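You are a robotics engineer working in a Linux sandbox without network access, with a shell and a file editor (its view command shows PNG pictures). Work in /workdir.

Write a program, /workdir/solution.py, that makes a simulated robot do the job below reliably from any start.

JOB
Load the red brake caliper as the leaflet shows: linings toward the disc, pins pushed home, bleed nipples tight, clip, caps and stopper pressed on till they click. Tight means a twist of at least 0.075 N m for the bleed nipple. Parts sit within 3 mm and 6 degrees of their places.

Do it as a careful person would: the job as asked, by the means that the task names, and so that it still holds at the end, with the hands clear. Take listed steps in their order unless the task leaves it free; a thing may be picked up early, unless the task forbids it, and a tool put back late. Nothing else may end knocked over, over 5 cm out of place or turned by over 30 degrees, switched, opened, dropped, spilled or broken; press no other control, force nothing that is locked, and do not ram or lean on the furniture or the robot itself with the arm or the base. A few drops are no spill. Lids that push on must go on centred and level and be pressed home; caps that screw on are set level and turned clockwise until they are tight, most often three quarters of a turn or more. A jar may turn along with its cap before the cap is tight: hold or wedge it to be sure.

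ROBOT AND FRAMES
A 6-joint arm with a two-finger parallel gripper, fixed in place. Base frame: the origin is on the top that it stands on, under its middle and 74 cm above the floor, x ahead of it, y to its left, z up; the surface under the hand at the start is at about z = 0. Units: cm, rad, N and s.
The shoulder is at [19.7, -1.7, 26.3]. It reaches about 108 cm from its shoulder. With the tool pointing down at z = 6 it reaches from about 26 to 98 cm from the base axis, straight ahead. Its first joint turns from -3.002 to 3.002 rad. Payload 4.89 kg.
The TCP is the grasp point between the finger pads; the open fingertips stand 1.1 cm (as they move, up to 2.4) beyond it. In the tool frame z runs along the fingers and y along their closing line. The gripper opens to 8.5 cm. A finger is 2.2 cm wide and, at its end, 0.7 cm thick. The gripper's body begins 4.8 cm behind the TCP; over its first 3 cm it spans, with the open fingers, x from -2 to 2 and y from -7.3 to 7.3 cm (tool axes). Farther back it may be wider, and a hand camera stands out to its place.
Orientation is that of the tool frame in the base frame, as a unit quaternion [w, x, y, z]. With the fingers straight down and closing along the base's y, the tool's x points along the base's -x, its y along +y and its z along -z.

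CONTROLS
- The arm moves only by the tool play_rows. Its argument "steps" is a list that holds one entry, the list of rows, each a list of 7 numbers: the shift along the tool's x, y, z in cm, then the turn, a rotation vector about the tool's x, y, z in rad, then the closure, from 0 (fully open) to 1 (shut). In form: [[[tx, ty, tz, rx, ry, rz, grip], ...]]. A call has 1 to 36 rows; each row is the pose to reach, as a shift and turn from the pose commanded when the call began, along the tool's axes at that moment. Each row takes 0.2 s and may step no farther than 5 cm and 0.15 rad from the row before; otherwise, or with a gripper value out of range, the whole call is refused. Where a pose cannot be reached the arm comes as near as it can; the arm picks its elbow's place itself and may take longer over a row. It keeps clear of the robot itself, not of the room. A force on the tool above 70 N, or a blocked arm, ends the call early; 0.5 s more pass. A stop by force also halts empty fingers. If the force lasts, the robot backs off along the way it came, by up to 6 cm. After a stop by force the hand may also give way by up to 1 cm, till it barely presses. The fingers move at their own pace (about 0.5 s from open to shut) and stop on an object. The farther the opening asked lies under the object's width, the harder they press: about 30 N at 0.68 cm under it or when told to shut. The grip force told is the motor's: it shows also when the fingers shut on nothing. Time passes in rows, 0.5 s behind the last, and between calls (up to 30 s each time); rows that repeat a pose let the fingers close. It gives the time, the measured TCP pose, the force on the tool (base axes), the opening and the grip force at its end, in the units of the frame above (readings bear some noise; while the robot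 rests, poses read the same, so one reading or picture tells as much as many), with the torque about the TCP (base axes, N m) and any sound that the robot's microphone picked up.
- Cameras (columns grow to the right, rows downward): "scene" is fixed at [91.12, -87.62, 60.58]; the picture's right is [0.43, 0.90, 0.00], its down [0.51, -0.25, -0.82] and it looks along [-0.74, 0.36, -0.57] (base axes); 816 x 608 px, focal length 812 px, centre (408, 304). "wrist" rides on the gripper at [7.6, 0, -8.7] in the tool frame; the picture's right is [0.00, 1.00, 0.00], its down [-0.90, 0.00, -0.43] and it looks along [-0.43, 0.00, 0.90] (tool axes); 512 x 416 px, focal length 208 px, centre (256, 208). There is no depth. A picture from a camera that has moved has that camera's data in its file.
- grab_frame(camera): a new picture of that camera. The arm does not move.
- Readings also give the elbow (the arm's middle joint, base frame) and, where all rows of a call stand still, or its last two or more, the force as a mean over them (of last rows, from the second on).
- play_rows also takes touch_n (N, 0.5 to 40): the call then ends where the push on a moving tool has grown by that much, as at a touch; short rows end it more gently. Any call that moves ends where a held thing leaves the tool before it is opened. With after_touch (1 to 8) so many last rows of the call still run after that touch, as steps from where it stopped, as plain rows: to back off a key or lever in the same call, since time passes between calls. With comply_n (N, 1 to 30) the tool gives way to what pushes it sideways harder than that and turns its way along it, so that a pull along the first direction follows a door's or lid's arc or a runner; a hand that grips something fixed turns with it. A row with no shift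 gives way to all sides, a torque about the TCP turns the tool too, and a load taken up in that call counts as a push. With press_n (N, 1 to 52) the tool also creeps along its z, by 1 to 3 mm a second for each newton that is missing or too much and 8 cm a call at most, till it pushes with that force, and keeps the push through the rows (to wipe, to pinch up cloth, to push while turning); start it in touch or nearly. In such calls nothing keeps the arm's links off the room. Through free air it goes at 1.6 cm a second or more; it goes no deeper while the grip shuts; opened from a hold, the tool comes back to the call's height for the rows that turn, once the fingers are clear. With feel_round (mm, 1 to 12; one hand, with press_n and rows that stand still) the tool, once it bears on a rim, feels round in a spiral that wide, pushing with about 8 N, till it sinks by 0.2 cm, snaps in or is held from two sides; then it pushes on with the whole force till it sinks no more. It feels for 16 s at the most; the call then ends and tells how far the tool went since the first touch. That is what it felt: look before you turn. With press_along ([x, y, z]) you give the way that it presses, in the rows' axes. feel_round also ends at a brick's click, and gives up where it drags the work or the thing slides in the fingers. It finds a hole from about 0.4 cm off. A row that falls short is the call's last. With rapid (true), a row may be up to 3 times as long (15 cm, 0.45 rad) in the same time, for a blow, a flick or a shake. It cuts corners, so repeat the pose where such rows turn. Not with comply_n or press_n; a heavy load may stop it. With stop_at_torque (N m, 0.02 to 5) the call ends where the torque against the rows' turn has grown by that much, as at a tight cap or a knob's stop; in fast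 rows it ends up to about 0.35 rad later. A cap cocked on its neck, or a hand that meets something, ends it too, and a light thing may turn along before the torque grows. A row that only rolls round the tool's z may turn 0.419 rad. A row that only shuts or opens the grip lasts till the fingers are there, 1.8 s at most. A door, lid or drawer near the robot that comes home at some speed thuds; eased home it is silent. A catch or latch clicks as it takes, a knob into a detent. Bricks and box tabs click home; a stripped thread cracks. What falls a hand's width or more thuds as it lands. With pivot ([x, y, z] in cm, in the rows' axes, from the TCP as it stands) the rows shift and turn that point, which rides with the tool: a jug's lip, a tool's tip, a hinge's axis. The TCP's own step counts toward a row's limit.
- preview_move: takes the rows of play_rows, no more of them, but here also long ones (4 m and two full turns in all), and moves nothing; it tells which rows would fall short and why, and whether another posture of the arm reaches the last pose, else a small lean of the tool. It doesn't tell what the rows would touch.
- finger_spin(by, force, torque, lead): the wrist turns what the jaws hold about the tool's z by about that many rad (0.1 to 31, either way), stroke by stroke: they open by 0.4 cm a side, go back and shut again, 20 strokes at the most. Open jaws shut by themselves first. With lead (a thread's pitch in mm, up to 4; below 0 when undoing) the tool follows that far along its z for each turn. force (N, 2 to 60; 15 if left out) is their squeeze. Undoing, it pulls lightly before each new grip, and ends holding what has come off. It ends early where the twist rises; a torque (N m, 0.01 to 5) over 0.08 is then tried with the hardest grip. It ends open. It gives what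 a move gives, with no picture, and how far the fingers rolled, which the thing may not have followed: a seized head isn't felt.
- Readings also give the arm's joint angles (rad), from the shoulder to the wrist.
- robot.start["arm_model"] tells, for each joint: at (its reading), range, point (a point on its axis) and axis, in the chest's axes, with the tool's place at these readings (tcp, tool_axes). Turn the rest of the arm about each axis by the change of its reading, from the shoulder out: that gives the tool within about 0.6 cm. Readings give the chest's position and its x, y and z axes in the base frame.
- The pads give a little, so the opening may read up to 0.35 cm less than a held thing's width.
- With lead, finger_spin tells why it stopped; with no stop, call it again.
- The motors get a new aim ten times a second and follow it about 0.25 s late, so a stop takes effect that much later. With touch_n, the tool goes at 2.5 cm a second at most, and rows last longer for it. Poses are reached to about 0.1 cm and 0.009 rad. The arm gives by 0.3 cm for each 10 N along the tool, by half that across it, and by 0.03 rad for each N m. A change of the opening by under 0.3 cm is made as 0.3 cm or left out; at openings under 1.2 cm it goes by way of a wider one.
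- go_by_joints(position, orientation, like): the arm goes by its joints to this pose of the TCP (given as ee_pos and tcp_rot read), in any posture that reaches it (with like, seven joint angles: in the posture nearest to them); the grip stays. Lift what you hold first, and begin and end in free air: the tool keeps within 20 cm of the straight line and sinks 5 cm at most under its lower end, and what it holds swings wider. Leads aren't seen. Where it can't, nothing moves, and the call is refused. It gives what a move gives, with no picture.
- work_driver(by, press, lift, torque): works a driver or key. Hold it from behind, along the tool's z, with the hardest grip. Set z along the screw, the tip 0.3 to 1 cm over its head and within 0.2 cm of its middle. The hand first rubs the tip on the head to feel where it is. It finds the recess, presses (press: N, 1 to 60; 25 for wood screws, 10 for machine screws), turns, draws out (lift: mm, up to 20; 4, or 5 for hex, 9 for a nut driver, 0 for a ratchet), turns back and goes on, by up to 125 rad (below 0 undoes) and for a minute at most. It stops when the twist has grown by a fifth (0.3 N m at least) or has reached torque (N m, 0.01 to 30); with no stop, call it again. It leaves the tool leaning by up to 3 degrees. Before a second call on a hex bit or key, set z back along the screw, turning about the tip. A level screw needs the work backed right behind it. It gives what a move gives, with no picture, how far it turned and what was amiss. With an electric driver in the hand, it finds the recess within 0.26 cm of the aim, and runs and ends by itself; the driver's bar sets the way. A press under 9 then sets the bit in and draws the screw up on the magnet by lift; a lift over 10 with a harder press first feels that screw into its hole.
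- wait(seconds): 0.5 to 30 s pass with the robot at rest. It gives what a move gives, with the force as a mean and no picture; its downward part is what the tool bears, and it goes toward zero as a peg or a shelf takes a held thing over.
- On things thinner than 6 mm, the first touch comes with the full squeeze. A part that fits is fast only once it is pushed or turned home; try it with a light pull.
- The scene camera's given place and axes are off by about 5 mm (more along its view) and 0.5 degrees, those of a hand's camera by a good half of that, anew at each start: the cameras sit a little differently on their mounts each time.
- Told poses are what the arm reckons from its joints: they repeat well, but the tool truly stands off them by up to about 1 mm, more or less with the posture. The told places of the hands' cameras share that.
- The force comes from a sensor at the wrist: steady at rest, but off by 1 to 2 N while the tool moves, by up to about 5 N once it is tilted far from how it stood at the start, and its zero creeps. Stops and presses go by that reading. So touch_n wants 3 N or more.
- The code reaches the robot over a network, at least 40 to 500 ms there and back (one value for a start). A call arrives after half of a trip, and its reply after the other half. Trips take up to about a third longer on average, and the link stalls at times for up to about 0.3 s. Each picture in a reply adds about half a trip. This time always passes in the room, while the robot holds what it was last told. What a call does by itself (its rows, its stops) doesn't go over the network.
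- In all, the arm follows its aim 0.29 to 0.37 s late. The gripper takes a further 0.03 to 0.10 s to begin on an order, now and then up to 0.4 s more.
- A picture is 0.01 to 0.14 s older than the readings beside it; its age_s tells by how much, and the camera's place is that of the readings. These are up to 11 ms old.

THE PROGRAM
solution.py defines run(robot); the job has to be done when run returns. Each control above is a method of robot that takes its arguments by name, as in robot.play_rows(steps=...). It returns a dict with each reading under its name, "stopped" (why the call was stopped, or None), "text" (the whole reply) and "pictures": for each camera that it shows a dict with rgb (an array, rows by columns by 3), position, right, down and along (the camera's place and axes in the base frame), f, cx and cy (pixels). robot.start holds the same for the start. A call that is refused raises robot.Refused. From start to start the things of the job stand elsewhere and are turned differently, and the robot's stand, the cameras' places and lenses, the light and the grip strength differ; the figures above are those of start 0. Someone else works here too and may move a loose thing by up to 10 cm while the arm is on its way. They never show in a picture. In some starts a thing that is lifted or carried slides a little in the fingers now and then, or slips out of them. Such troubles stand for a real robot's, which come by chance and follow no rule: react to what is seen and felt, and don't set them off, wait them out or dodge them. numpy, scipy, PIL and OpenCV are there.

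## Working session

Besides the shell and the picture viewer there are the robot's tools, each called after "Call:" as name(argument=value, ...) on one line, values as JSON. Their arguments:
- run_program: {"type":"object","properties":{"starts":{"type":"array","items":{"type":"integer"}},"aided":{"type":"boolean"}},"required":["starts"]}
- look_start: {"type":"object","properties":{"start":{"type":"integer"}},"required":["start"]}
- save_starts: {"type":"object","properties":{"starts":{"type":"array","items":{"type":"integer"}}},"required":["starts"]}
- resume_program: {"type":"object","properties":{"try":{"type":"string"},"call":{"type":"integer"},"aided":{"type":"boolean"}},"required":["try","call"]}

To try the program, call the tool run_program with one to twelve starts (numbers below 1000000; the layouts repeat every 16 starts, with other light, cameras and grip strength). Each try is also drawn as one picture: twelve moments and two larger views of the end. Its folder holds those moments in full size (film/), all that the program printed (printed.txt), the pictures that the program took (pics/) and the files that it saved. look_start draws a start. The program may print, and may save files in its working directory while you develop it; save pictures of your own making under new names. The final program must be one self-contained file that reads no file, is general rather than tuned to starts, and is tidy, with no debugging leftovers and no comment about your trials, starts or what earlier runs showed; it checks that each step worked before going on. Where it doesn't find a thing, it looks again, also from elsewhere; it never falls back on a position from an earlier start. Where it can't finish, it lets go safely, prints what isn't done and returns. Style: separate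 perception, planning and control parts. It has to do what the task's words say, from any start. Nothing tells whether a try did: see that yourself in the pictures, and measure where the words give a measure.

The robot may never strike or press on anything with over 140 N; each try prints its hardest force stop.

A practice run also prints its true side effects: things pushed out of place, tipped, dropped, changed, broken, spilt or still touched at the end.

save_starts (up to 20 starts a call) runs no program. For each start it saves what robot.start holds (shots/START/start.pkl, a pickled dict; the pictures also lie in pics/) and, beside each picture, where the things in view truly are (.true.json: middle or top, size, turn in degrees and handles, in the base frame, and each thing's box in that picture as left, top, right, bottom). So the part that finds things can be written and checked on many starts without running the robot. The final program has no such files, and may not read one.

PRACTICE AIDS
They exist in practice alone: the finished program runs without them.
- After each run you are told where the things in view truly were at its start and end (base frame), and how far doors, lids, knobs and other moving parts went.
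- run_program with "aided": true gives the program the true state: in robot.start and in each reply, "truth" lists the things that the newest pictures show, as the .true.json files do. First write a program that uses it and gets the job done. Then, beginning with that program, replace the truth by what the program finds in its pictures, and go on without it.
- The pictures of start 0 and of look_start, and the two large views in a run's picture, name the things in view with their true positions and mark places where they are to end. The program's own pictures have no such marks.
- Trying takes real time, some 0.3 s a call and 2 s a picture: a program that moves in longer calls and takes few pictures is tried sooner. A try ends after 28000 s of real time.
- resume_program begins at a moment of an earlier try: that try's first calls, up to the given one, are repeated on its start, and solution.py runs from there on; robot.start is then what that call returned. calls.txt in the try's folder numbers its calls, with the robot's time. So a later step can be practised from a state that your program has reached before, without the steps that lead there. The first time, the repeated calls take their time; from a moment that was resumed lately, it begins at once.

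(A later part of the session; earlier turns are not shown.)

```bash
cd /workdir; cat src/00_head.py src/10_geometry.py src/20_models.py src/22_kinds.py
```

```text
"""Loads a brake caliper with pads, shims, pins, clip, bleed nipples, caps and stopper.

The file has five parts: geometry, models, perception, planning and control.
Lengths are in cm, angles in rad, and poses are 4 x 4 matrices in the base frame.
"""
import copy
import itertools
from contextlib import suppress
from dataclasses import dataclass, field, replace
from functools import cached_property, lru_cache

import cv2
import numpy as np
from scipy import ndimage
from scipy.spatial import ConvexHull
from scipy.spatial.transform import Rotation


class Trouble(Exception):
    """A step did not go as planned."""


class Lost(Trouble):
    """A part cannot be found."""


class Slipped(Trouble):
    """The part in hand has left the fingers."""


# ======================================================================================
# Geometry
# ======================================================================================

X, Y, Z = np.eye(3)
DEG = np.pi / 180


def rigid(rotation=np.eye(3), position=(0, 0, 0)):
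    """Poses from rotations and positions; leading axes broadcast."""
    rotation, position = np.asarray(rotation, float), np.asarray(position, float)
    pose = np.zeros(np.broadcast_shapes(rotation.shape[:-2], position.shape[:-1]) + (4, 4))
    pose[..., :3, :3], pose[..., :3, 3], pose[..., 3, 3] = rotation, position, 1
    return pose


def shift(*position):
    return rigid(position=position if len(position) == 3 else position[0])


def twist(vector):
    """Poses from six numbers each: a shift and a rotation vector."""
    vector = np.asarray(vector, float)
    rotation = Rotation.from_rotvec(vector[..., 3:].reshape(-1, 3)).as_matrix()
    return rigid(rotation.reshape(vector.shape[:-1] + (3, 3)), vector[..., :3])


def untwist(pose):
    rotation = Rotation.from_matrix(pose[..., :3, :3].reshape(-1, 3, 3)).as_rotvec()
    return np.concatenate([pose[..., :3, 3], rotation.reshape(pose.shape[:-2] + (3,))], -1)


def turn(axis, angle):
    return twist(np.multiply.outer(angle, np.r_[0, 0, 0, axis]))


def inverse(pose):
    rotation = np.swapaxes(pose[..., :3, :3], -1, -2)
    return rigid(rotation, -(rotation @ pose[..., :3, 3:])[..., 0])


def rotate(pose, vectors):
    return vectors @ np.swapaxes(pose[..., :3, :3], -1, -2)


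def transform(pose, points):
    return rotate(pose, points) + pose[..., None, :3, 3]


def nudge(pose, vector):
    """The pose shifted and turned about its own origin, along the base axes."""
    step = twist(vector)
    return rigid(step[..., :3, :3] @ pose[..., :3, :3], step[..., :3, 3] + pose[..., :3, 3])


def origin(pose):
    return pose[..., :3, 3]


def length(vectors):
    return np.linalg.norm(vectors, axis=-1)


def unit(vectors):
    return vectors / np.maximum(length(vectors), 1e-9)[..., None]


def dot(a, b):
    return (a * b).sum(-1)


def circle(count):
    return np.arange(count) * 2 * np.pi / count


def in_batches(function, items, size=200):
    """Applies a function to a long array piece by piece, which takes less memory."""
    return np.concatenate([function(items[k:k + size]) for k in range(0, max(len(items), 1), size)])


# ======================================================================================
# Models: every thing is a set of convex solids
# ======================================================================================

(TABLE, RED, PLATE, WOOD, PAPER, BLUE, LINING, STEEL, MIRROR, SPRING, BRASS, RUBBER, YELLOW,
 HAND) = range(14)


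class Solid:
    """A convex piece of one material. The edges of a sharp one can be traced in pictures."""

    def __init__(self, corners, material, sharp=True):
        self.corners, self.material, self.sharp = np.array(corners, float), material, sharp
        self.hull = ConvexHull(self.corners)
        self.planes = np.unique(self.hull.equations.round(6) + 0.0, axis=0)

    def holds(self, points, margin):
        return (points @ self.planes[:, :3].T + self.planes[:, 3]).max(-1) < margin

    def edge_samples(self, spacing):
        """Rows of point, tangent, the normals of the two faces, and length."""
        hull, rows = self.hull, []
        for face, others in enumerate(hull.neighbors):
            for corner, other in enumerate(others):
                normals = hull.equations[[face, other], :3]
                if face < other and normals[0] @ normals[1] < 0.9999:
                    a, b = self.corners[np.delete(hull.simplices[face], corner)]
                    count = int(np.ceil(length(b - a) / spacing))
                    rows += [np.r_[a + (b - a) * t, unit(b - a), *normals, length(b - a) / count]
                             for t in (np.arange(count) + 0.5) / count]
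        return np.array(rows)

    def skin_samples(self, spacing):
        """Rows of point, normal and material, spread evenly over the faces."""
        a, b, c = np.moveaxis(self.corners[self.hull.simplices], 1, 0)
        areas = np.cumsum(length(np.cross(b - a, c - a)) / 2)
        steps = np.arange(0.5, areas[-1] / spacing ** 2)
        face = np.searchsorted(areas, steps * spacing ** 2)
        s, t = np.sqrt(steps * 0.754878 % 1)[:, None], (steps * 0.569840 % 1)[:, None]
        points = (1 - s) * a[face] + s * (1 - t) * b[face] + s * t * c[face]
        return np.c_[points, self.hull.equations[face, :3], np.full(len(face), self.material)]


def box(xs, ys, zs, material, sharp=True):
    return Solid(list(itertools.product(xs, ys, zs)), material, sharp)


def ring(centre, axis, radius, sides=20):
    first = X if axis[0] == 0 else Y
    return np.add(centre, radius * rotate(turn(axis, circle(sides)), first))


def rod(start, axis, size, radius, material, sides=20, end_radius=None, sharp=True):
    end = ring(np.add(start, size * axis), axis, end_radius or radius, sides)
    return Solid(np.r_[ring(start, axis, radius, sides), end], material, sharp)


def hole(centre, axis, radius, sides=20):
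    """Edge samples for the rim of a hole in a face whose normal is the axis."""
    points = ring(centre, axis, radius, sides)
    return np.c_[points, unit(np.cross(axis, points - centre)), np.tile(axis, (sides, 2)),
                 np.full(sides, 2 * np.pi * radius / sides), np.ones(sides)]


class Shape:
    """The solids of one rigid thing, with samples of its edges and of its skin."""

    def __init__(self, solids, holes=(), spacing=0.2, creases=True):
        self.solids, self.holes, self.spacing, self.creases = solids, holes, spacing, creases
        self.corners = np.concatenate([solid.corners for solid in solids])
        self.radius = length(self.corners).max()
        self.round = max(np.ptp(self.corners[:, :2], axis=0)) < 2

    def _exposed(self, solid, rows):
        buried = [other.holds(rows[:, :3], 0.01) for other in self.solids if other is not solid]
        return rows[~np.any(buried, axis=0)] if buried else rows

    @cached_property
    def edges(self):
        """Edge samples; the last column tells whether an edge shows off the outline, too."""
        rows = np.concatenate([self._exposed(solid, solid.edge_samples(self.spacing))
                               for solid in self.solids if solid.sharp])
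        crease = self.creases & (dot(rows[:, 6:9], rows[:, 9:12]) < 0.7)
        if not self.creases:
            rows, crease = rows[rows[:, 2] > 0.05], crease[rows[:, 2] > 0.05]
        return np.concatenate([np.c_[rows, crease], *self.holes])

    @cached_property
    def feet(self):
        """Points on which the thing may rest."""
        outer = self.corners[ConvexHull(self.corners).vertices]
        return np.r_[outer[::len(outer) // 40 + 1], self.skin[::len(self.skin) // 30, :3]]

    @cached_property
    def skin(self):
        return np.concatenate([self._exposed(solid, solid.skin_samples(self.spacing))
                               for solid in self.solids])


# The bench frame lies under the caliper's middle: x toward the pin board, y toward the leaflet.
NIPPLE_PORTS, STOPPER_PORT, PORT_TOP = [(5.5, 3.7), (5.5, -3.7)], (-5.5, -3.7), 7.22
RACK_X, PAD_SLOTS, SHIM_SLOTS = -18.5, (-4.1, 0.7), (5.7, 9.9)
PIN_RESTS, HOLDER_HOLES = (15, 18.6), [(x, -4.8, 2.1) for x in (15, 18.5, 22)]


def _caliper():
    solids = [box((-9, 9), (-7.8, 7.8), (0, 0.6), PLATE),
              box((4.2, 7.8), (-7.5, -5.3), (0.6, 0.62), PAPER, False),
              box((-3.9, 3.9), (-0.58, 0.58), (0.6, 5.4), STEEL)]
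    for s in (-1, 1):
        solids += [box((-6.5, 6.5), (2.4 * s, 5.1 * s), (0.6, 6.2), RED, False),
                   box((4 * s, 6.5 * s), (-2.4, 2.4), (0.6, 6.2), RED, False)]
        for x in (-2.4, 2.4):
            solids += [rod((x * 0.85, 5.1 * s, 3.6), s * Y, 0.55, 1.9, RED, 12, sharp=False),
                       rod((x, 2.65 * s, 7.7), s * Y, 0.92, 0.8, RED, 12, sharp=False),
                       box((x - 0.8, x + 0.8), (2.65 * s, 3.57 * s), (6.2, 7.7), RED, False)]
    return solids + [rod((*port, 5), Z, PORT_TOP - 5, 0.95, RED, sharp=False)
                     for port in (*NIPPLE_PORTS, STOPPER_PORT)]


def _rack():
    walls = [(y + s * half, y + s * (half + 0.6)) for s in (-1, 1)
             for slots, half in ((PAD_SLOTS, 0.83), (SHIM_SLOTS, 0.18)) for y in slots]
    return ([box((RACK_X - 5.2, RACK_X + 5.2), (-6.8, 12.8), (0, 0.8), WOOD)]
            + [box((RACK_X - 3.1, RACK_X + 3.1), ys, (0.8, 2.5), WOOD, False) for ys in walls])


def _pin_board():
    solids = [box((12.7, 24.3), (-7.2, 11.2), (0, 0.8), WOOD),
              box((13.7, 23.3), (-5.8, -3.8), (0.8, 2.1), WOOD, False)]
    for ys in ((4.1, 4.7), (7.9, 8.5)):
        solids += [box((21.1, 23.1), ys, (0.8, 2.2), WOOD, False)]
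        for x in PIN_RESTS:
            solids += [box((x - 0.9, x + 0.9), ys, (0.8, 2), WOOD, False)]
            solids += [box((x + 0.35 * s, x + 0.9 * s), ys, (2, 2.5), WOOD, False) for s in (-1, 1)]
    return solids


def _eared_plate(front, back, bottom, material, *extras):
    """What pads and shims share: a plate with two pierced ears."""
    def slab(outline):
        return Solid([(x, y, bottom + z) for x, _, z in outline for y in (front, back)], material)

    solids = [slab([(s * x, 0, z) for s in (-1, 1)
                    for x, z in ((3.65, 0), (3.9, 0.25), (3.9, 4.95), (3.65, 5.2))])]
    solids += [slab([*ring((x, 0, 5.7), Y, 0.8), (x - 0.8, 0, 5.1), (x + 0.8, 0, 5.1)])
               for x in (-2.4, 2.4)]
    holes = [hole((x, y, bottom + 5.7), side * Y, 0.5, 12)
             for x in (-2.4, 2.4) for y, side in ((front, -1), (back, 1))]
    return Shape(solids + list(extras), holes, 0.4)


BENCH = Shape(_caliper() + _rack() + _pin_board(),
              [hole((*port, PORT_TOP), Z, 0.57) for port in (*NIPPLE_PORTS, STOPPER_PORT)]
              + [hole(centre, Z, 0.515) for centre in HOLDER_HOLES], 0.6, creases=False)
LEAFLET = Shape([Solid([(x, y, z) for x in (-21, 21) for y, z in ((0, 0), (14, 26.5), (19.3, 0))],
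                       PAPER)], spacing=2)
LEAFLET_ZONE = Shape([Solid([(x, y, z) for x in (-35, 35)
                             for y, z in ((14, 0), (28, 26.5), (40, 0))], PAPER)])
# What stands beside the bench and is to be left alone: a board, its leaflet, and another table.
NEIGHBOURS = Shape([box((38.3, 70), (-7.7, 15.7), (0, 3), WOOD),
                    Solid([(x, y, z) for x in (43, 70) for y, z in ((17, 0), (30, 27), (50, 0))], PAPER),
                    Solid([(x, y, z) for x, z in ((-43, 0), (-70, 0), (-70, 27)) for y in (-50, 50)],
                          WOOD)])
STAND = Shape([box((-16, 19), (-24, 17), (0, 11), HAND)])       # the robot's, in the base frame
PAGE = unit(np.array([0, 14, 26.5]))
PAD = _eared_plate(0.25, 0.75, -3.25, BLUE, *[
    box((0.1 * s, 3.62 * s), (-0.75, 0.25), (-3.05, 1.75), LINING) for s in (-1, 1)])
SHIM = _eared_plate(-0.1, 0.1, -3.8, MIRROR, box((-1.1, 1.1), (-0.1, 0.1), (1.3, 3.8), MIRROR))
PIN = Shape([rod((0, 0, 3.2), Z, 1.35, 0.53, STEEL), rod((0, 0, -4.1), Z, 7.3, 0.245, STEEL),
             rod((0, 0, -4.1), -Z, 0.45, 0.245, STEEL, end_radius=0.08)], spacing=0.25)
CLIP = Shape([box((-3.1, 3.1), (-0.9, 0.9), (-0.22, -0.1), SPRING),
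              box((-0.9, 0.9), (-0.9, 0.9), (-0.1, 0.9), SPRING)]
             + [box((2.85 * s, 3.1 * s), (-0.9, 0.9), (-0.9, -0.22), SPRING) for s in (-1, 1)],
             spacing=0.28)
NIPPLE = Shape([rod((0, 0, -1.5), Z, 1, 0.475, BRASS), rod((0, 0, -0.5), Z, 1, 0.808, BRASS, 6),
                rod((0, 0, 0.5), Z, 0.95, 0.33, BRASS)])
CAP = Shape([rod((0, 0, -0.72), Z, 1.44, 0.7, RUBBER)])
STOPPER = Shape([rod((0, 0, -1.15), Z, 0.85, 0.48, YELLOW), rod((0, 0, -0.3), Z, 1.45, 0.85, YELLOW)])


def fingertip(opening):
    """How far the fingertips stand beyond the TCP."""
    return np.sqrt(5.75 ** 2 - (opening / 2 - 0.57) ** 2) - 3.3


@lru_cache(maxsize=None)
def gripper(opening):
    """The hand at an opening, in the tool frame."""
    def link(half_width, radius, *joints):
        return Solid(np.concatenate([ring((x, side * y, z), X, radius, 8) for y, z in joints
                                     for x in (-half_width, half_width)]), HAND)

    y, z, share = opening / 2, fingertip(opening), opening / 8.5
    solids = []
    for side in (-1, 1):
        elbow = (5.5 + 0.9 * share, -7 - 1.9 * share)
        solids += [box((-1.1, 1.1), (side * y, side * (y + 0.7)), (z - 3.75, z), HAND),
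                   link(0.8, 0.5, (y + 0.7, z - 1.7), (y + 0.95, z - 2.8), (y + 0.9, z - 4.4)),
                   link(1.95, 0.62, (y + 0.75, z - 4.45), (1.32, -7.75)),
                   link(1.35, 0.6, (y + 0.9, z - 4.45), (y + 2.55, z - 5.1)),
                   link(1.35, 0.65, (y + 2.55, z - 5.1), elbow),
                   link(1.35, 0.65, elbow, (3, -8.3))]
    return Shape(solids + [box((-1.7, 1.7), (-2.6, 2.6), (-9, -5), HAND),
                           rod((0, 0, -6.6), -Z, 2.2, 2.6, HAND, 12, end_radius=3.9),
                           rod((0, 0, -8.8), -Z, 15, 3.9, HAND, 12),
                           box((-5.7, -3), (-1.5, 1.5), (-12, -6), HAND),
                           box((6.3, 9.9), (-1.3, 1.3), (-10.8, -7.2), HAND, False)], spacing=0.5)


@dataclass(frozen=True)
class Faces:
    """Two opposite faces by which a part can be taken.

    They lie in a frame whose y is the closing line; `bearing` holds their extent along its x
    and z, and the fingers are aimed at the anchors.
    """
    frame: np.ndarray
    width: float
    bearing: tuple
    anchors: tuple = ((0, 0),)
    angles: int = 24
    flaw: float = 0
    bite: float = 0.35          # how far inside a finger's outline a touch holds fully

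    def grips(self, shape):
        """Tool poses in the part's frame that hold well and leave it room, and their flaws."""
        (x0, x1), (z0, z1) = self.bearing
        size, tip = np.hypot(x1 - x0, z1 - z0), fingertip(self.width)
        cell, sides = (0.2, 3) if min(x1 - x0, z1 - z0) > 3 else (0.1, 7)
        face = np.mgrid[x0:x1 + 0.01:cell, :1, z0:z1 + 0.01:cell].reshape(3, -1).T
        aims = [shift(x, 0, z) for x, z in self.anchors]
        offsets = [shift(side, 0, depth - tip) for side in np.linspace(-0.75, 0.75, sides)
                   for depth in (0.02, 0.25, 0.42, 0.58, 0.8, 1.1, 1.6)]
        tools = (np.array(aims)[:, None, None] @ turn(Y, circle(self.angles))[:, None]
                 @ np.array(offsets)).reshape(-1, 4, 4)

        def touch(tools):
            """How much of the face is covered, how well, how far apart, and how far off centre."""
            x, _, z = np.moveaxis(transform(inverse(tools), face), -1, 0)
            inset = np.minimum(1.1 - np.abs(x), np.minimum(tip - z, 3.5 - tip + z))
            covered = np.clip(1.4 * inset / self.bite - 0.4, 0, 1)
            count = covered.sum(1) + 1e-6
            middle = covered @ face / count[:, None]
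            spread = (covered @ dot(face, face) / count - dot(middle, middle)).clip(0)
            return np.c_[count, covered.max(1), np.sqrt(12 * spread), np.abs(dot(covered, x) / count)]

        def leaves_room(tools):
            skin = transform(inverse(tools), shape.skin[::len(shape.skin) // 250 + 1, :3])
            return ~np.any([solid.holds(skin, 0.1).any(1)
                            for solid in gripper(self.width + 0.3).solids], 0)

        count, hold, span, aside = in_batches(touch, tools).T
        flaws = (self.flaw + 4 * (1 - np.minimum(span / min(1.5, size), 1)) + 4 * (1 - hold)
                 + 0.5 * (1 - count / count.max()) + 0.3 * aside)
        good = (span > 0.45) & (hold > 0.6)
        good[good] = in_batches(leaves_room, self.frame @ tools[good])
        return self.frame @ tools[good], flaws[good]


class Rims(Faces):
    """The edges of a thin plate that lies flat, to be caught by one corner of each finger."""

    def grips(self, shape):
        leans = np.array([20, 30, -20, -30]) * DEG
        corners = turn(Y, leans) @ shift(np.outer(np.sign(leans), 1.1 * X)
                                         - fingertip(self.width) * Z)
        tools = [self.frame @ shift(x, 0, z) @ turn(Y, side) @ corners
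                 for x, z in self.anchors for side in (-np.pi / 2, np.pi / 2)]
        return np.concatenate(tools), np.full(len(tools) * len(leans), self.flaw)


@dataclass(eq=False)
class Kind:
    """A kind of part: how it can be held and laid down, and how it goes into the caliper.

    A gap is a distance before the seat, along the way in.
    """
    name: str
    shape: Shape
    faces: list
    turns: int                  # how many turns about its z leave it the same
    rests: list                 # the poses in which it lies still on a level top
    seats: list                 # its places in the bench frame
    entry: float                # the gap at which it first meets the caliper
    releases: tuple             # the gaps at which the fingers may let go
    crown: float                # where on its z it can be pushed home
    push: float                 # the force that it may need for that
    caught: float = 0.35        # the gap under which it is past any rim
    nudge: float = 4            # the force that it may need till then
    clicks: bool = False
    captive: bool = False       # whether it cannot fall out again once it is caught
    clarity: float = 1          # how well it shows in pictures
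    stores: tuple = ()          # where the bench has racks for it
    perches: tuple = ()         # where it can lie on a rack with its edges standing out
    lead_in: tuple = (0, 0)     # till which gap it keeps how much farther from the disc
    way: np.ndarray = field(default_factory=lambda: -Z)

    @cached_property
    def grips(self):
        """Tool poses in the part's frame, the widths that they hold, and their flaws."""
        sets = []
        for faces in self.faces:
            tools, flaws = faces.grips(self.shape)
            sets.append((tools, np.full(len(tools), faces.width), flaws))
            if self.turns == 1 or abs(faces.frame[2, 1]) > 0.5:     # no symmetry turns the hand
                sets.append((tools @ turn(Z, np.pi), *sets[-1][1:]))
        tools, widths, flaws = map(np.concatenate, zip(*sets))
        tip_foreshortened = (self.shape is PIN) & (tools[:, 2, 0] < 0)
        return tools, widths, flaws + 2 * tip_foreshortened

    @cached_property
    def symmetries(self):
        return turn(Z, circle(self.turns))


def _kinds():
    same, about, sideways = np.eye(4), turn(Z, np.pi), turn(Z, np.pi / 2)
    face_up, face_down, lying = turn(X, np.pi / 2), turn(X, -np.pi / 2), turn(Y, np.pi / 2)

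    def rests(height, *ways):
        return [shift(0, 0, height) @ way for way in ways]

    def waist(width, low, high, aim=0, flaw=0):
        return Faces(shift(0, 0, (low + high) / 2), width,
                     ((0, 0), ((low - high) / 2, (high - low) / 2)), ((0, aim),), flaw=flaw)

    def ends(width, radius):
        return Faces(face_up, width, ((-radius, radius),) * 2, angles=1, flaw=2, bite=0.5)

    plate, lining = ((0, 1), (0, -2.6), (-3, -0.7), (3, -0.7)), shift(0, -0.25, -0.65)
    pad = Kind(
        "pad", PAD,
        [Faces(same, 1.5, ((-3.5, 3.5), (-3, 1.7)), plate),
         Faces(shift(0, 0.5, 0) @ sideways, 7.8, ((-0.2, 0.2), (-3.2, 1.7)), ((0, 0.9), (0, -0.7)),
               flaw=2),
         Faces(lining @ sideways, 7.25, ((-0.5, 0.5), (-2.2, 2.2)), ((-0.2, 1.2), (-0.2, -0.5)),
               flaw=2.5),
         Faces(lining @ face_up, 4.8, ((-3.4, 3.4), (-0.5, 0.5)), ((-2, 0.2), (0, 0.2), (2, 0.2)),
               flaw=3),
         Faces(shift(0, 0.5, -0.65) @ face_up, 5.2, ((-1.5, 1.5), (-0.2, 0.2)), flaw=3.5)],
        turns=1, rests=rests(0.75, face_up, face_down) + rests(3.25, same),
        seats=[shift(0, -1.38, 5.25) @ about, shift(0, 1.38, 5.25)], entry=4.2,
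        releases=(0.4, 0.7, 1.1, 1.6, 2.2), crown=1.95, push=8, caught=2.3, lead_in=(2.6, 0.1),
        captive=True, stores=[shift(RACK_X, y, 4.05) for y in PAD_SLOTS])
    shim = Kind(
        "shim", SHIM,
        [Faces(same, 0.2, ((-1.1, 1.1), (1.4, 3.8)), ((0, 3),)),
         Faces(same, 0.2, ((-3.9, 3.9), (-3.8, 1.4)), plate[1:], flaw=1),
         Faces(sideways, 7.8, ((-0.1, 0.1), (-3.5, 1.1)), ((0, -0.6), (0, -2)), flaw=2, bite=0.6),
         Rims(sideways, 7.8, (), ((0, -0.6), (0, -2)), flaw=5),
         Rims(face_up @ turn(Y, np.pi / 2), 7.6, (), flaw=6)],
        turns=2, rests=rests(0.1, face_up),
        seats=[shift(0, y, 5.8) for y in (-2.27, 2.27)], entry=6.5,
        releases=(0.1, 0.5, 1, 1.6, 2.2), crown=3.8, push=8, caught=2.3, lead_in=(4.5, 0.14),
        captive=True, clarity=0.4, stores=[shift(RACK_X, y, 4.6) for y in SHIM_SLOTS],
        perches=[shift(RACK_X, -1.7, 2.6) @ turn(Z, heading) @ face_up for heading in circle(4)])
    pin = Kind(
        "pin", PIN, [waist(1.2, 3.2, 4.6), waist(0.6, -1, 2.5, flaw=3)], turns=24,
        rests=rests(0.46, turn(Y, 87.7 * DEG)),
        seats=[shift(x, -0.4, 7.7) @ face_up for x in (-2.4, 2.4)], entry=7.8,
        releases=(0.4, 1), crown=4.6, push=14, caught=1.1, nudge=8, way=Y,
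        captive=True, clarity=0.7, stores=[shift(x, 6.4, 2.3) @ face_up for x in PIN_RESTS])
    clip = Kind(
        "clip", CLIP,
        [Faces(shift(0, 0, 0.4) @ sideways, 1.8, ((-0.8, 0.8), (-0.5, 0.5))),
         Faces(shift(0, 0, 0.3), 1.8, ((-0.8, 0.8), (-0.5, 0.6)), flaw=1),
         Faces(shift(0, 0, -0.5) @ sideways, 6.2, ((-0.9, 0.9), (-0.4, 0.4)), flaw=3)],
        turns=2, rests=rests(0.9, same, face_up), seats=[shift(0, 0, 8.3)], entry=0.7,
        releases=(0, 0.3), crown=0.9, push=36, clicks=True)
    nipple = Kind(
        "bleed nipple", NIPPLE,
        [waist(1.6, -0.5, 0.5), waist(0.66, 0.5, 1.4, 0.45, 3), waist(0.95, -1.5, -0.5, -0.45, 3),
         ends(2.95, 0.3)],
        turns=24, rests=rests(0.7, lying),
        seats=[shift(*port, 7.8) for port in NIPPLE_PORTS], entry=0.92,
        releases=(0.35, 0.5, 0.62), crown=1.45, push=0, caught=0.65)
    cap = Kind(
        "cap", CAP, [waist(1.4, -0.7, 0.7), ends(1.45, 0.5)], turns=24,
        rests=rests(0.8, same) + rests(0.7, lying),
        seats=[shift(*port, 9.1) for port in NIPPLE_PORTS], entry=0.9, releases=(0, 0.3),
        crown=0.72, push=24, clicks=True)
    stopper = Kind(
        "stopper", STOPPER,
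        [waist(1.7, -0.3, 1.1), waist(0.96, -1.1, -0.3, -0.55, 3), ends(2.3, 0.4)], turns=24,
        rests=rests(0.87, lying), seats=[shift(*STOPPER_PORT, 7.5)], entry=0.87,
        releases=(0.15, 0.3, 0.5), crown=1.15, push=36, caught=0.55, clicks=True)
    return pad, shim, pin, clip, nipple, cap, stopper


KINDS = _kinds()
```

```bash
cd /workdir; cat src/30_view.py src/32_edges.py src/34_parts.py
```

```text
# ======================================================================================
# Perception
# ======================================================================================

@dataclass(eq=False)
class Body:
    """A shape at a place."""
    shape: Shape
    pose: np.ndarray


class View:
    """One picture and the pose of the camera that took it."""

    def __init__(self, picture, hand=(), mount=np.eye(4), table=None):
        axes = np.transpose([picture[name] for name in ("right", "down", "along")])
        self.told = rigid(Rotation.from_matrix(axes).as_matrix(), picture["position"])
        self.camera = self.told @ mount
        self.rgb, self.hand, self.table = picture["rgb"], list(hand), table
        self.focal, self.centre = picture["f"], np.array([picture["cx"], picture["cy"]]) - 0.5
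        self.size = np.array(self.rgb.shape[1::-1])

    def window(self, centre, radius):
        """The piece of the picture around a point, or None if that is out of sight."""
        pixel, depth = self.project(centre)
        if depth < 2 or not self.shows(pixel):
            return None
        half = radius * self.focal / depth * length(self.rays(pixel)) + 8
        low = np.maximum(pixel - half, 0).astype(int)
        piece = copy.copy(self)
        piece.rgb = self.rgb[low[1]:int(pixel[1] + half), low[0]:int(pixel[0] + half)]
        piece.centre, piece.size = self.centre - low, np.array(piece.rgb.shape[1::-1])
        piece.pixels_per_cm = self.focal / depth
        return piece

    def shrunk(self, factor):
        """A coarser copy of a window whose expectation is known."""
        small = copy.copy(self)
        for name in ("rgb", "tone", "depth", "material"):
            way = cv2.INTER_AREA if name in ("rgb", "tone") else cv2.INTER_NEAREST_EXACT
            setattr(small, name, cv2.resize(getattr(self, name), None, None, factor, factor, way))
        small.focal, small.centre = self.focal * factor, (self.centre + 0.5) * factor - 0.5
        small.size = np.array(small.rgb.shape[1::-1])
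        return small

    def project(self, points):
        """Pixels and depths of points."""
        local = (points - origin(self.camera)) @ self.camera[:3, :3]
        depth = local[..., 2]
        return local[..., :2] / np.maximum(depth, 0.1)[..., None] * self.focal + self.centre, depth

    def shows(self, pixels, border=0):
        return ((pixels >= border) & (pixels <= self.size - 1 - border)).all(-1)

    def rays(self, pixels):
        """Directions through pixels, scaled to a depth of one."""
        flat = (pixels - self.centre) / self.focal
        return rotate(self.camera, np.concatenate([flat, np.ones_like(flat[..., :1])], -1))

    def render(self, bodies):
        """The depth and the material that each pixel should show."""
        slopes = [((np.arange(n) - c) / self.focal).astype(np.float32)
                  for n, c in zip(self.size, self.centre)]
        upward = self.camera[2, :3].astype(np.float32)
        fall = -(upward[0] * slopes[0] + upward[1] * slopes[1][:, None] + upward[2])
        depth = np.float32(self.camera[2, 3]) / np.maximum(fall, 1e-3)
        material = np.full(depth.shape, TABLE, np.uint8)
        for body in bodies:
            local = inverse(self.camera) @ body.pose
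            for solid in body.shape.solids:
                pixels, depths = self.project(transform(body.pose, solid.corners))
                low = np.clip(np.floor(pixels.min(0)), 0, self.size).astype(int)
                high = np.clip(np.ceil(pixels.max(0)) + 1, 0, self.size).astype(int)
                normals = rotate(local, solid.planes[:, :3])
                gaps = solid.planes[:, 3] - normals @ origin(local)
                if depths.max() < 1 or gaps.max() < 0 or (high <= low).any():
                    continue
                cols, rows = slice(low[0], high[0]), slice(low[1], high[1])
                near, far = np.zeros_like(depth[rows, cols]), depth[rows, cols].copy()
                for (a, b, c), gap in zip(normals.astype(np.float32), gaps.astype(np.float32)):
                    approach = -(a * slopes[0][cols] + (b * slopes[1][rows, None] + c))
                    if gap > 0:
                        np.maximum(near, gap / np.maximum(approach, 1e-6), out=near)
                    else:
                        np.minimum(far, gap / np.minimum(approach, -1e-6), out=far)
                hit = near < far
                depth[rows, cols][hit], material[rows, cols][hit] = near[hit], solid.material
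        return depth, material

    def expect(self, bodies):
        """Notes what the picture should show, with the hand in front of it."""
        self.depth, self.material = self.render(self.hand + bodies)
        hand = np.where(self.material == HAND, self.depth, np.inf)
        self.depth = np.minimum(self.depth, cv2.erode(hand, np.ones((5, 5), np.uint8)))
        smooth = cv2.GaussianBlur(np.float32(self.rgb), (0, 0), 0.6)
        grey = smooth.mean(-1, keepdims=True)
        self.tone = grey + 2.5 * cv2.GaussianBlur(smooth - grey, (0, 0), 0.6)
        return self


def sample(image, pixels):
    """The values of an image between its pixels."""
    flat = pixels.reshape(-1, 2).astype(np.float32)
    rows = np.resize(flat, (len(flat) // 1024 + 1, 1024, 2))
    values = cv2.remap(image, rows, None, cv2.INTER_LINEAR, borderMode=cv2.BORDER_REPLICATE)
    return values.reshape((-1,) + image.shape[2:])[:len(flat)].reshape(
        pixels.shape[:-1] + image.shape[2:])


def self_hidden(shape, eye, points):
    """Which points of a shape its own solids hide from an eye, all in the shape's frame."""
    sights = unit(eye - points)
    hidden = np.zeros(len(points), bool)
    for solid in shape.solids:
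        gaps = points @ solid.planes[:, :3].T + solid.planes[:, 3] + 0.015
        approach = -sights @ solid.planes[:, :3].T
        enter = np.where(gaps > 0, gaps / np.maximum(approach, 1e-9), 0).max(1)
        leave = np.where(approach < 0, gaps / np.minimum(approach, -1e-9), 1e3).min(1)
        hidden |= (enter < leave) & (enter > 0)
    return hidden


def trace(view, body, reach):
    """Matches a body's visible edges with the steps in a picture, up to `reach` pixels away.

    Gives the points, how a shift of each moves it across its edge, the misses, and weights.
    """
    edges = body.shape.edges
    eye = transform(inverse(body.pose), origin(view.camera)[None])[0]
    first, second = (dot(edges[:, k:k + 3], eye - edges[:, :3]) > 0 for k in (6, 9))
    edges = edges[(first != second) | (first & (edges[:, 13] > 0))]
    points = transform(body.pose, edges[:, :3])
    pixels, depths = view.project(points)
    keep = view.shows(pixels, reach + 2) & (sample(view.depth, pixels) > depths - 0.7)
    keep[keep] = ~self_hidden(body.shape, eye, edges[keep, :3])
    edges, points, pixels, depths = edges[keep], points[keep], pixels[keep], depths[keep]
    spans = view.project(points + rotate(body.pose, edges[:, 3:6]) * edges[:, 12:13])[0] - pixels
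    along = unit(spans)
    across = along[:, ::-1] * (1, -1)
    offsets = np.arange(-reach - 1, reach + 1.1, 0.5)
    grid = (pixels[:, None, None] + offsets[:, None, None] * across[:, None, None]
            + np.array([-1, 0, 1])[:, None] * along[:, None, None])
    profiles = sample(view.tone, grid).mean(2)
    steps = length(profiles[:, 2:] - profiles[:, :-2])
    steps *= 6 / np.sqrt(profiles.mean((1, 2)) + 10)[:, None]
    before, here, after = steps[:, :-2], steps[:, 1:-1], steps[:, 2:]
    places = offsets[2:-2] + 0.25 * (before - after) / np.minimum(before + after - 2 * here, -1e-6)
    merit = ((here >= before) & (here > after)) * here / (here + 8)
    best = np.arange(len(points)), np.argmax(merit * np.exp(-(offsets[2:-2] / reach) ** 2), 1)
    weights = merit[best] ** 2 * np.minimum(length(spans), 4) / 4
    inward = dot(across, pixels - view.centre) / view.focal
    slopes = rotate(view.camera, np.c_[across, -inward]) * (view.focal / depths)[:, None]
    return points, slopes, np.clip(places[best], -reach, reach), weights


def leverage(points, slopes, pivot):
    """How the misses change with a shift and with a turn about the pivot."""
    return np.c_[slopes, np.cross(points - pivot, slopes)]


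def robust_step(rows, misses, weights, stiffness, pull, spread):
    """The least-squares step that discounts stray matches and heeds a prior."""
    step = np.zeros(rows.shape[1])
    for scale in np.geomspace(spread, 0.5, 5):
        trust = weights / (1 + ((misses - rows @ step) / scale) ** 2) ** 2
        step = np.linalg.solve((rows.T * trust) @ rows + stiffness,
                               (rows.T * trust) @ misses + stiffness @ pull)
    return step, trust.sum() / max(weights.sum(), 1e-6)


def calibrate(views, pose, clutter):
    """Fits the bench and the camera's seat on the hand to several pictures at once.

    Gives both, and the share of the edges that agree with them.
    """
    stiffness = np.diag(np.r_[5, 5, 0.05, 0.001, 0.001, 0.5, [0.3] * 3, [0.006] * 3] ** -2.0)
    bench, mount = Body(BENCH, pose), np.eye(4)
    for reach in (13, 9, 6, 4, 3, 2, 2):
        blocks = []
        for view in views:
            view.camera = view.told @ mount
            if reach in (13, 3):
                view.expect([bench] + clutter)
            points, slopes, misses, weights = trace(view, bench, reach)
            seat = leverage(points, slopes, origin(view.camera)).reshape(-1, 3) @ view.camera[:3, :3]
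            rows = np.c_[leverage(points, slopes, origin(bench.pose)), -seat.reshape(-1, 6)]
            blocks.append((rows, misses, weights))
        pull = np.r_[0, 0, -bench.pose[2, 3], np.cross(bench.pose[:3, 2], Z), -untwist(mount)]
        step, agreement = robust_step(*map(np.concatenate, zip(*blocks)), stiffness, pull, reach)
        bench.pose, mount = nudge(bench.pose, step[:6]), mount @ twist(step[6:])
    return bench.pose, mount, agreement


def polish(body, rounds, spread):
    """Draws a body onto the edges in pictures; `spread` is the covariance of its pose.

    Each round gives the pictures and how many pixels away an edge is sought.
    """
    before, stiffness = body.pose, np.linalg.inv(spread)
    for views, reach in rounds:
        points, slopes, misses, weights = map(
            np.concatenate, zip(*[trace(view, body, reach) for view in views]))
        pull = np.r_[origin(before) - origin(body.pose), untwist(before @ inverse(body.pose))[3:]]
        body.pose = nudge(body.pose, robust_step(leverage(points, slopes, origin(body.pose)),
                                                 misses, weights, stiffness, pull, reach)[0])


# Materials with the mean and the spread of three logarithms taken relative to the table:
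# brightness, red over green, and green over blue. A mirror shows the bench or the lights.
COLOURS = [(TABLE, (0, 0, 0), (0.25, 0.025, 0.022)),
           (RED, (-0.75, 0.8, 0), (0.5, 0.28, 0.07)),
           (PLATE, (-0.8, 0.08, -0.09), (0.38, 0.05, 0.035)),
           (WOOD, (-0.3, 0.19, 0.12), (0.42, 0.03, 0.035)),
           (PAPER, (0.3, 0.07, -0.09), (0.25, 0.025, 0.04)),
           (BLUE, (-0.8, -0.22, -0.38), (0.4, 0.11, 0.1)),
           (LINING, (-0.4, 0.1, -0.05), (0.33, 0.025, 0.025)),
           (STEEL, (-0.1, 0.07, -0.08), (0.5, 0.04, 0.06)),
           (MIRROR, (-0.4, 0.11, 0), (0.4, 0.05, 0.06)),
           (MIRROR, (0.17, 0.06, -0.105), (0.26, 0.03, 0.03)),
           (SPRING, (-0.65, 0.06, -0.1), (0.28, 0.025, 0.03)),
           (BRASS, (-0.35, 0.3, 0.68), (0.38, 0.06, 0.14)),
           (RUBBER, (-1.05, 0.06, -0.1), (0.27, 0.03, 0.03)),
           (YELLOW, (-0.1, 0.245, 1.0), (0.33, 0.035, 0.2)),
           (HAND, (-1.0, 0.06, -0.04), (0.55, 0.05, 0.06))]


def table_colour(views, bench):
    """The colour of the table round the bench, in pictures whose expectation is known."""
    spots = transform(bench, np.mgrid[-30:31, -20:15, :1].reshape(3, -1).T)
    colours = []
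    for view in views:
        pixels = view.project(spots)[0]
        cols, rows = pixels[view.shows(pixels)].astype(int).T
        colours.append(view.rgb[rows, cols][view.material[rows, cols] == TABLE])
    return np.median(np.concatenate(colours), 0)


def evidence(view, materials):
    """Per material and pixel, from -1 to 1: is it that material rather than the expected one?"""
    smooth = cv2.GaussianBlur(np.float32(view.rgb), (0, 0), 0.8)
    red, green, blue = cv2.split(np.log(smooth / np.float32(view.table) + 0.08))
    hues = (red + green + blue) / 3, red - green, green - blue

    def likeness(material):
        return np.max([-sum(((hue - mean) / spread) ** 2 / 2 + float(np.log(spread))
                            for hue, mean, spread in zip(hues, *colour))
                       for name, *colour in COLOURS if name == material], 0)

    rival = np.zeros_like(red)
    for other in np.unique(view.material):
        near = cv2.dilate(np.uint8(view.material == other), np.ones((5, 5), np.uint8))
        rival = np.maximum(rival, near * likeness(other))
    return [np.clip((likeness(material) - rival) / 3, -1, 1) for material in materials]


def grain(image, blur):
    """How clearly each pixel lies on an edge, times the cosine and sine of twice its heading."""
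    dx, dy = (cv2.Sobel(image, -1, k, 1 - k, scale=1 / 8) for k in (1, 0))
    noise = 0.16 * (image.mean(-1) + 10)
    xx, yy, xy = (cv2.GaussianBlur(dot(a, b), (0, 0), 0.7) for a, b in ((dx, dx), (dy, dy), (dx, dy)))
    strength = np.sqrt(xx + yy)
    ridge = (strength / (cv2.dilate(strength, np.ones((5, 5), np.uint8)) + 1e-3)) ** 2
    return [cv2.GaussianBlur(part * ridge / (xx + yy + noise), (0, 0), blur)
            for part in (yy - xx, -2 * xy)]


@lru_cache(maxsize=None)
def outlooks(shape):
    """A thinned set of skin and edge samples, and from which directions each is in sight."""
    steps = np.arange(0.5, 150)
    rise, round_ = 1 - steps / 75, steps * 2.399963
    directions = np.c_[np.sqrt(1 - rise ** 2)[:, None] * np.c_[np.cos(round_), np.sin(round_)], rise]
    skin = shape.skin[np.linspace(0, len(shape.skin) - 1, 200).astype(int)]
    sights = [np.array([~self_hidden(shape, 20 * direction, rows[:, :3]) for direction in directions])
              for rows in (skin, shape.edges)]
    return directions, skin, *sights


class Clues:
    """Tells how well a shape at each of many poses would explain one picture."""

    def __init__(self, window, shape):
        view = window.shrunk(min(40 / (shape.radius * window.pixels_per_cm), 1))
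        self.window, self.view, self.shape = window, view, shape
        self.directions, self.skin, self.skin_seen, self.edges_seen = outlooks(shape)
        self.materials = np.unique(self.skin[:, 6]).astype(int)
        self.colours = [cv2.merge([cv2.GaussianBlur(layer, (0, 0), 0.8), view.depth])
                        for layer in evidence(view, self.materials)]
        known = cv2.morphologyEx(np.uint8(view.material == PLATE), cv2.MORPH_GRADIENT, np.ones((3, 3)))
        news = 1 - (shape is CLIP) * np.minimum(1.5 * cv2.GaussianBlur(np.float32(known), (0, 0), 1), 1)
        self.grain = cv2.merge([layer * news for layer in grain(view.tone, 0.8)] + [view.depth])

    def _project(self, local, points):
        x, y, z = np.moveaxis(np.float32(local[:, :3] @ np.c_[points, np.ones(len(points))].T), 1, 0)
        scale = np.float32(self.view.focal) / np.maximum(z, 1)
        return x * scale + float(self.view.centre[0]), y * scale + float(self.view.centre[1]), z

    def weigh(self, poses):
        """Per pose: the colour evidence, the area in sight, the edge evidence, their length."""
        local = inverse(self.view.camera) @ poses
        eyes = origin(inverse(local))
        side = np.argmax(eyes @ self.directions.T, 1)

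        def facing(rows, k):
            return np.float32(eyes @ rows[:, k:k + 3].T - dot(rows[:, :3], rows[:, k:k + 3]))

        agree = area = 0
        for material, image in zip(self.materials, self.colours):
            own = self.skin[:, 6] == material
            x, y, z = self._project(local, self.skin[own, :3])
            found = cv2.remap(image, x, y, cv2.INTER_LINEAR)
            size = (np.maximum(facing(self.skin[own], 3), 0) / np.maximum(z, 1) ** 3
                    * (found[..., 1] > z - 0.4) * self.skin_seen[:, own][side])
            agree, area = agree + dot(size, found[..., 0]), area + size.sum(1)
        patch = (self.view.focal * self.shape.spacing) ** 2 * len(self.shape.skin) / len(self.skin)
        edges = self.shape.edges
        x, y, z = self._project(local, edges[:, :3])
        dx, dy, _ = self._project(local, edges[:, :3] + edges[:, 3:6] * edges[:, 12:13])
        dx, dy, found = dx - x, dy - y, cv2.remap(self.grain, x, y, cv2.INTER_LINEAR)
        first, second = facing(edges, 6) > 0, facing(edges, 9) > 0
        drawn = (((first != second) | (first & (edges[:, 13] > 0)))
                 & (found[..., 2] > z - 0.4) & self.edges_seen[side])
        span = np.hypot(dx, dy) + 1e-6
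        match = (found[..., 0] * (dx * dx - dy * dy) + found[..., 1] * 2 * dx * dy) / span
        return np.stack([agree * patch, area * patch, dot(match, drawn), dot(span, drawn)], -1)


def merit(clues, poses):
    """The support for each pose in all pictures, in pixels, and the most that it could get."""
    agree, area, match, span = sum(clue.weigh(poses) for clue in clues).T
    worth = 1.2 * np.sqrt(area.mean() / len(clues)) ** 0.7
    return agree + worth * (match - 0.15 * span), area + worth * 0.5 * span + 150


def refine(clues, pose, spread):
    """A pose drawn onto the edges in the pictures, first in their coarse copies."""
    body = Body(clues[0].shape, pose)
    polish(body, [([clue.view for clue in clues], 3)]
           + [([clue.window for clue in clues], reach) for reach in (3, 2, 2)], spread)
    return body.pose


def best_views(views, centre, radius, bodies, count, share=0.5):
    """Windows round a point in the nearest pictures that show more than a share of the place."""
    windows = []
    for view in sorted(views, key=lambda view: length(origin(view.camera) - centre)):
        window = view.window(centre, radius)
        if window and len(windows) < count:
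            pixels, depths = window.project(centre + 0.5 * np.r_[np.eye(3), -np.eye(3)[:2]])
            if (sample(window.expect(bodies).depth, pixels) > depths - 0.5).mean() > share:
                windows.append(window)
    return windows


def lying_poses(shape, terrain, centre, scatter, count, dice):
    """Random ways in which a shape may have come to rest near a point."""
    sides = np.r_[turn(X, circle(4)), turn(Y, np.array([-90, 90]) * DEG)]
    lean = dice.normal(size=(count, 3)) * dice.choice([0.03, 0.1, 0.5], (count, 1))
    poses = (twist(np.c_[centre + scatter * dice.normal(size=(count, 3)), lean])
             @ turn(Z, dice.uniform(0, 2 * np.pi, count)) @ sides[dice.integers(6, size=count)])
    poses[:, 2, 3] -= terrain.above(transform(poses, shape.feet), terrain.narrowed).min(1)
    return poses


def climb(shape, rate, poses, stride):
    """A few good poses, reached by random steps from the best of many."""
    dice, scores = np.random.default_rng(0), rate(poses)
    for count, size in zip((32, 32, 16, 16, 8, 8, 8, 4, 4, 4), np.geomspace(stride, 0.04, 10)):
        kept = distinct(shape, poses[np.argsort(-scores)], count)
        sizes = size * np.r_[1, 1, 0.5, np.full(3, 1.5 / shape.radius)] * shape.radius ** 0.4
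        steps = dice.normal(size=(len(kept), 400 // count, 6)) * sizes
        steps *= dice.random(steps.shape) < 0.6
        steps[:, 0] = 0
        tried = nudge(kept[:, None], steps)
        rated = rate(tried.reshape(-1, 4, 4)).reshape(len(kept), -1)
        poses, scores = tried[np.arange(len(kept)), rated.argmax(1)], rated.max(1)
    return poses


def variants(shape, pose):
    """Poses that are easily mistaken for a given one: slid along its axes, or turned."""
    slides = (np.linspace(-0.8, 0.8, 33)[:, None, None] * np.eye(3)).reshape(-1, 3)
    poses = np.array([np.eye(4), *(turn(axis, np.pi) for axis in np.eye(3))])[:, None] @ shift(
        slides * shape.radius)
    if shape in (PAD, SHIM):
        slides = np.mgrid[-3:3:13j, :1, -3:3:13j].reshape(3, -1).T
        poses = np.r_[poses.reshape(-1, 4, 4), (shift(slides) @ turn(Y, circle(4))[:, None]).reshape(-1, 4, 4)]
    return pose @ poses.reshape(-1, 4, 4)


def locate(shape, windows, terrain, twins, seeds, known):
    """The pose that best explains the pictures, clear of its twins, and its rating, up to 1."""
    clues = [Clues(window, shape) for window in windows]
    spread = np.diag([0.2] * 3 + [0.1] * 3) ** 2

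    def rate(poses):
        support, most = merit(clues, poses)
        feet = transform(poses, shape.feet)
        low, high = (terrain.above(feet, layer) for layer in (terrain.narrowed, terrain.widened[2]))
        sunk = np.maximum(-(0.15 * low + 0.85 * terrain.above(feet, terrain.bare)).min(1) - 0.05, 0)
        heights = np.where(high < -0.5, low, high)
        sides = (feet - feet.mean(1, keepdims=True)) @ rotate(turn(Z, circle(6)), X).T > -0.3
        afloat, tipping = heights.min(1), np.where(sides, heights[..., None], 9).min(1).max(1)
        doubt = (0.5 * np.minimum(sunk, 1.5) + 0.2 * np.clip(afloat - 0.05, 0, 1)
                 + 0.12 * np.clip(tipping - 0.5, 0, 2))
        for twin in twins:
            skin = transform(inverse(twin.pose) @ poses, shape.skin[::len(shape.skin) // 20, :3])
            doubt += 0.6 * np.any([solid.holds(skin, 0.2) for solid in shape.solids], 0).mean(1)
        if shape is SHIM:
            doubt += 0.5 * on_edge(poses, terrain.bench)
        return support - most.mean() * doubt

    def best(poses):
        poses = np.array([refine(clues, pose, spread) for pose in poses])
        return poses[rate(poses).argmax()]

    seeds = np.concatenate([seeds, *(variants(shape, pose) for pose in known)])
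    pose = best([*climb(shape, rate, seeds, 0.3), *known])
    pose = best([*climb(shape, rate, variants(shape, pose), 0.12), pose])
    return pose, rate(pose[None])[0] / merit(clues, pose[None])[1][0]


def on_edge(shims, bench):
    """From 0 to 1: how far each pose of a shim stands on edge where no slot would hold it."""
    local = inverse(bench) @ shims
    across, along = np.abs(local[:, 0, 3] - RACK_X), local[:, 1, 3, None] - SHIM_SLOTS
    slotted = (across < 5) & (np.abs(along).min(1) < 0.6) & (np.abs(local[:, 1, 1]) > 0.98)
    return ~slotted * np.clip((0.45 - np.abs(local[:, 2, 1])) / 0.25, 0, 1)


def distinct(shape, poses, count):
    """The first poses of a list, leaving out those that nearly repeat an earlier one."""
    marks = np.c_[origin(poses) / shape.radius, poses[:, :3, 2]]
    if not shape.round:
        marks = np.c_[marks, poses[:, :3, 1]]
    free, kept = np.ones(len(poses), bool), []
    while free.any() and len(kept) < count:
        kept.append(free.argmax())
        free &= length(marks - marks[kept[-1]]) > 0.45
    return poses[kept]


def right_way_round(cap, windows):
    """Turns a cap's pose so that its open end is where the pictures show a dark middle."""
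    vote = 0
    for view in windows:
        facing = unit(origin(view.camera) - origin(cap)) @ cap[:3, 2]
        middle, rim = (np.median(sample(view.tone.mean(-1), view.project(transform(
            cap, ring(0.72 * np.sign(facing) * Z, Z, radius)))[0])) + 3 for radius in (0.15, 0.56))
        vote += (abs(facing) > 0.25) * facing * np.log(middle / rim / 0.62)
    return cap if vote >= 0 else cap @ turn(X, np.pi)


def within_bounds(bodies, spots, slack=0):
    """Which points lie on the table and in reach, and not behind the leaflet or a neighbour."""
    local = transform(inverse(bodies[0].pose), spots) * (1, 1, 0)
    inside = (np.abs(local[..., :2] - (1, -3)) < (42 + slack, 33 + slack)).all(-1)
    inside &= length(spots) > 30 - slack
    for solid in NEIGHBOURS.solids:
        inside &= ~solid.holds(local, 0.3)
    for leaflet in (body for body in bodies if body.shape is LEAFLET):
        across, behind, _ = np.moveaxis(transform(inverse(leaflet.pose), spots), -1, 0)
        inside &= behind < np.clip(np.abs(across) - 21.5, 0, 8) - 0.3 + slack / 3
    return inside


def sightings(shape, views, bodies, terrain, count):
    """The spots on the bench where most pictures agree on a part's colours."""
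    cell = 0.3
    spots = transform(bodies[0].pose, np.moveaxis(np.mgrid[-42:44:cell, -38:30:cell, :1], 0, -1)[:, :, 0])
    spots[..., 2] -= terrain.above(spots, terrain.height)
    allowed = within_bounds(bodies, spots)
    spots = spots + np.array([0.3, 0.9])[:, None, None, None] * Z
    votes, weights = 0, 0.3
    for view in views:
        view = copy.copy(view).expect(bodies)
        pixels, depths = view.project(spots)
        seen = view.shows(pixels, 2) & (sample(view.depth, pixels) > depths - 0.3)
        weight = seen * np.minimum(25 / np.maximum(depths, 1), 2)
        colours = np.max(evidence(view, [solid.material for solid in shape.solids]), 0)
        votes, weights = votes + weight * sample(colours, pixels), weights + weight
    support = np.maximum((votes / weights).max(0) + 0.3, 0) ** 2 * allowed * (weights[0] > 1)
    support = ndimage.gaussian_filter(support, 0.3 * shape.radius / cell) * allowed
    peaks = support * (support == ndimage.maximum_filter(support, int(1.5 * shape.radius / cell)))
    order = np.argsort(-peaks, axis=None)[:count]
    return spots[1].reshape(-1, 3)[order[peaks.ravel()[order] > 0.04]]


def examine(shape, views, bodies, terrain, spot, scatter, known=()):
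    """The best fit of a part near a spot, and its rating."""
    windows = best_views(views, spot, shape.radius + 2.5 * scatter + 0.5, bodies, 4)
    if not windows:
        return None, 0
    seeds = lying_poses(shape, terrain, spot, scatter, 2500, np.random.default_rng(0))
    twins = [body for body in bodies
             if body.shape is shape and length(origin(body.pose) - spot) < 3 * shape.radius]
    pose, rating = locate(shape, windows, terrain, twins, seeds, known)
    if not within_bounds(bodies, origin(pose)[None], 1.5)[0]:
        return None, 0
    return (right_way_round(pose, windows) if shape is CAP else pose), rating
```

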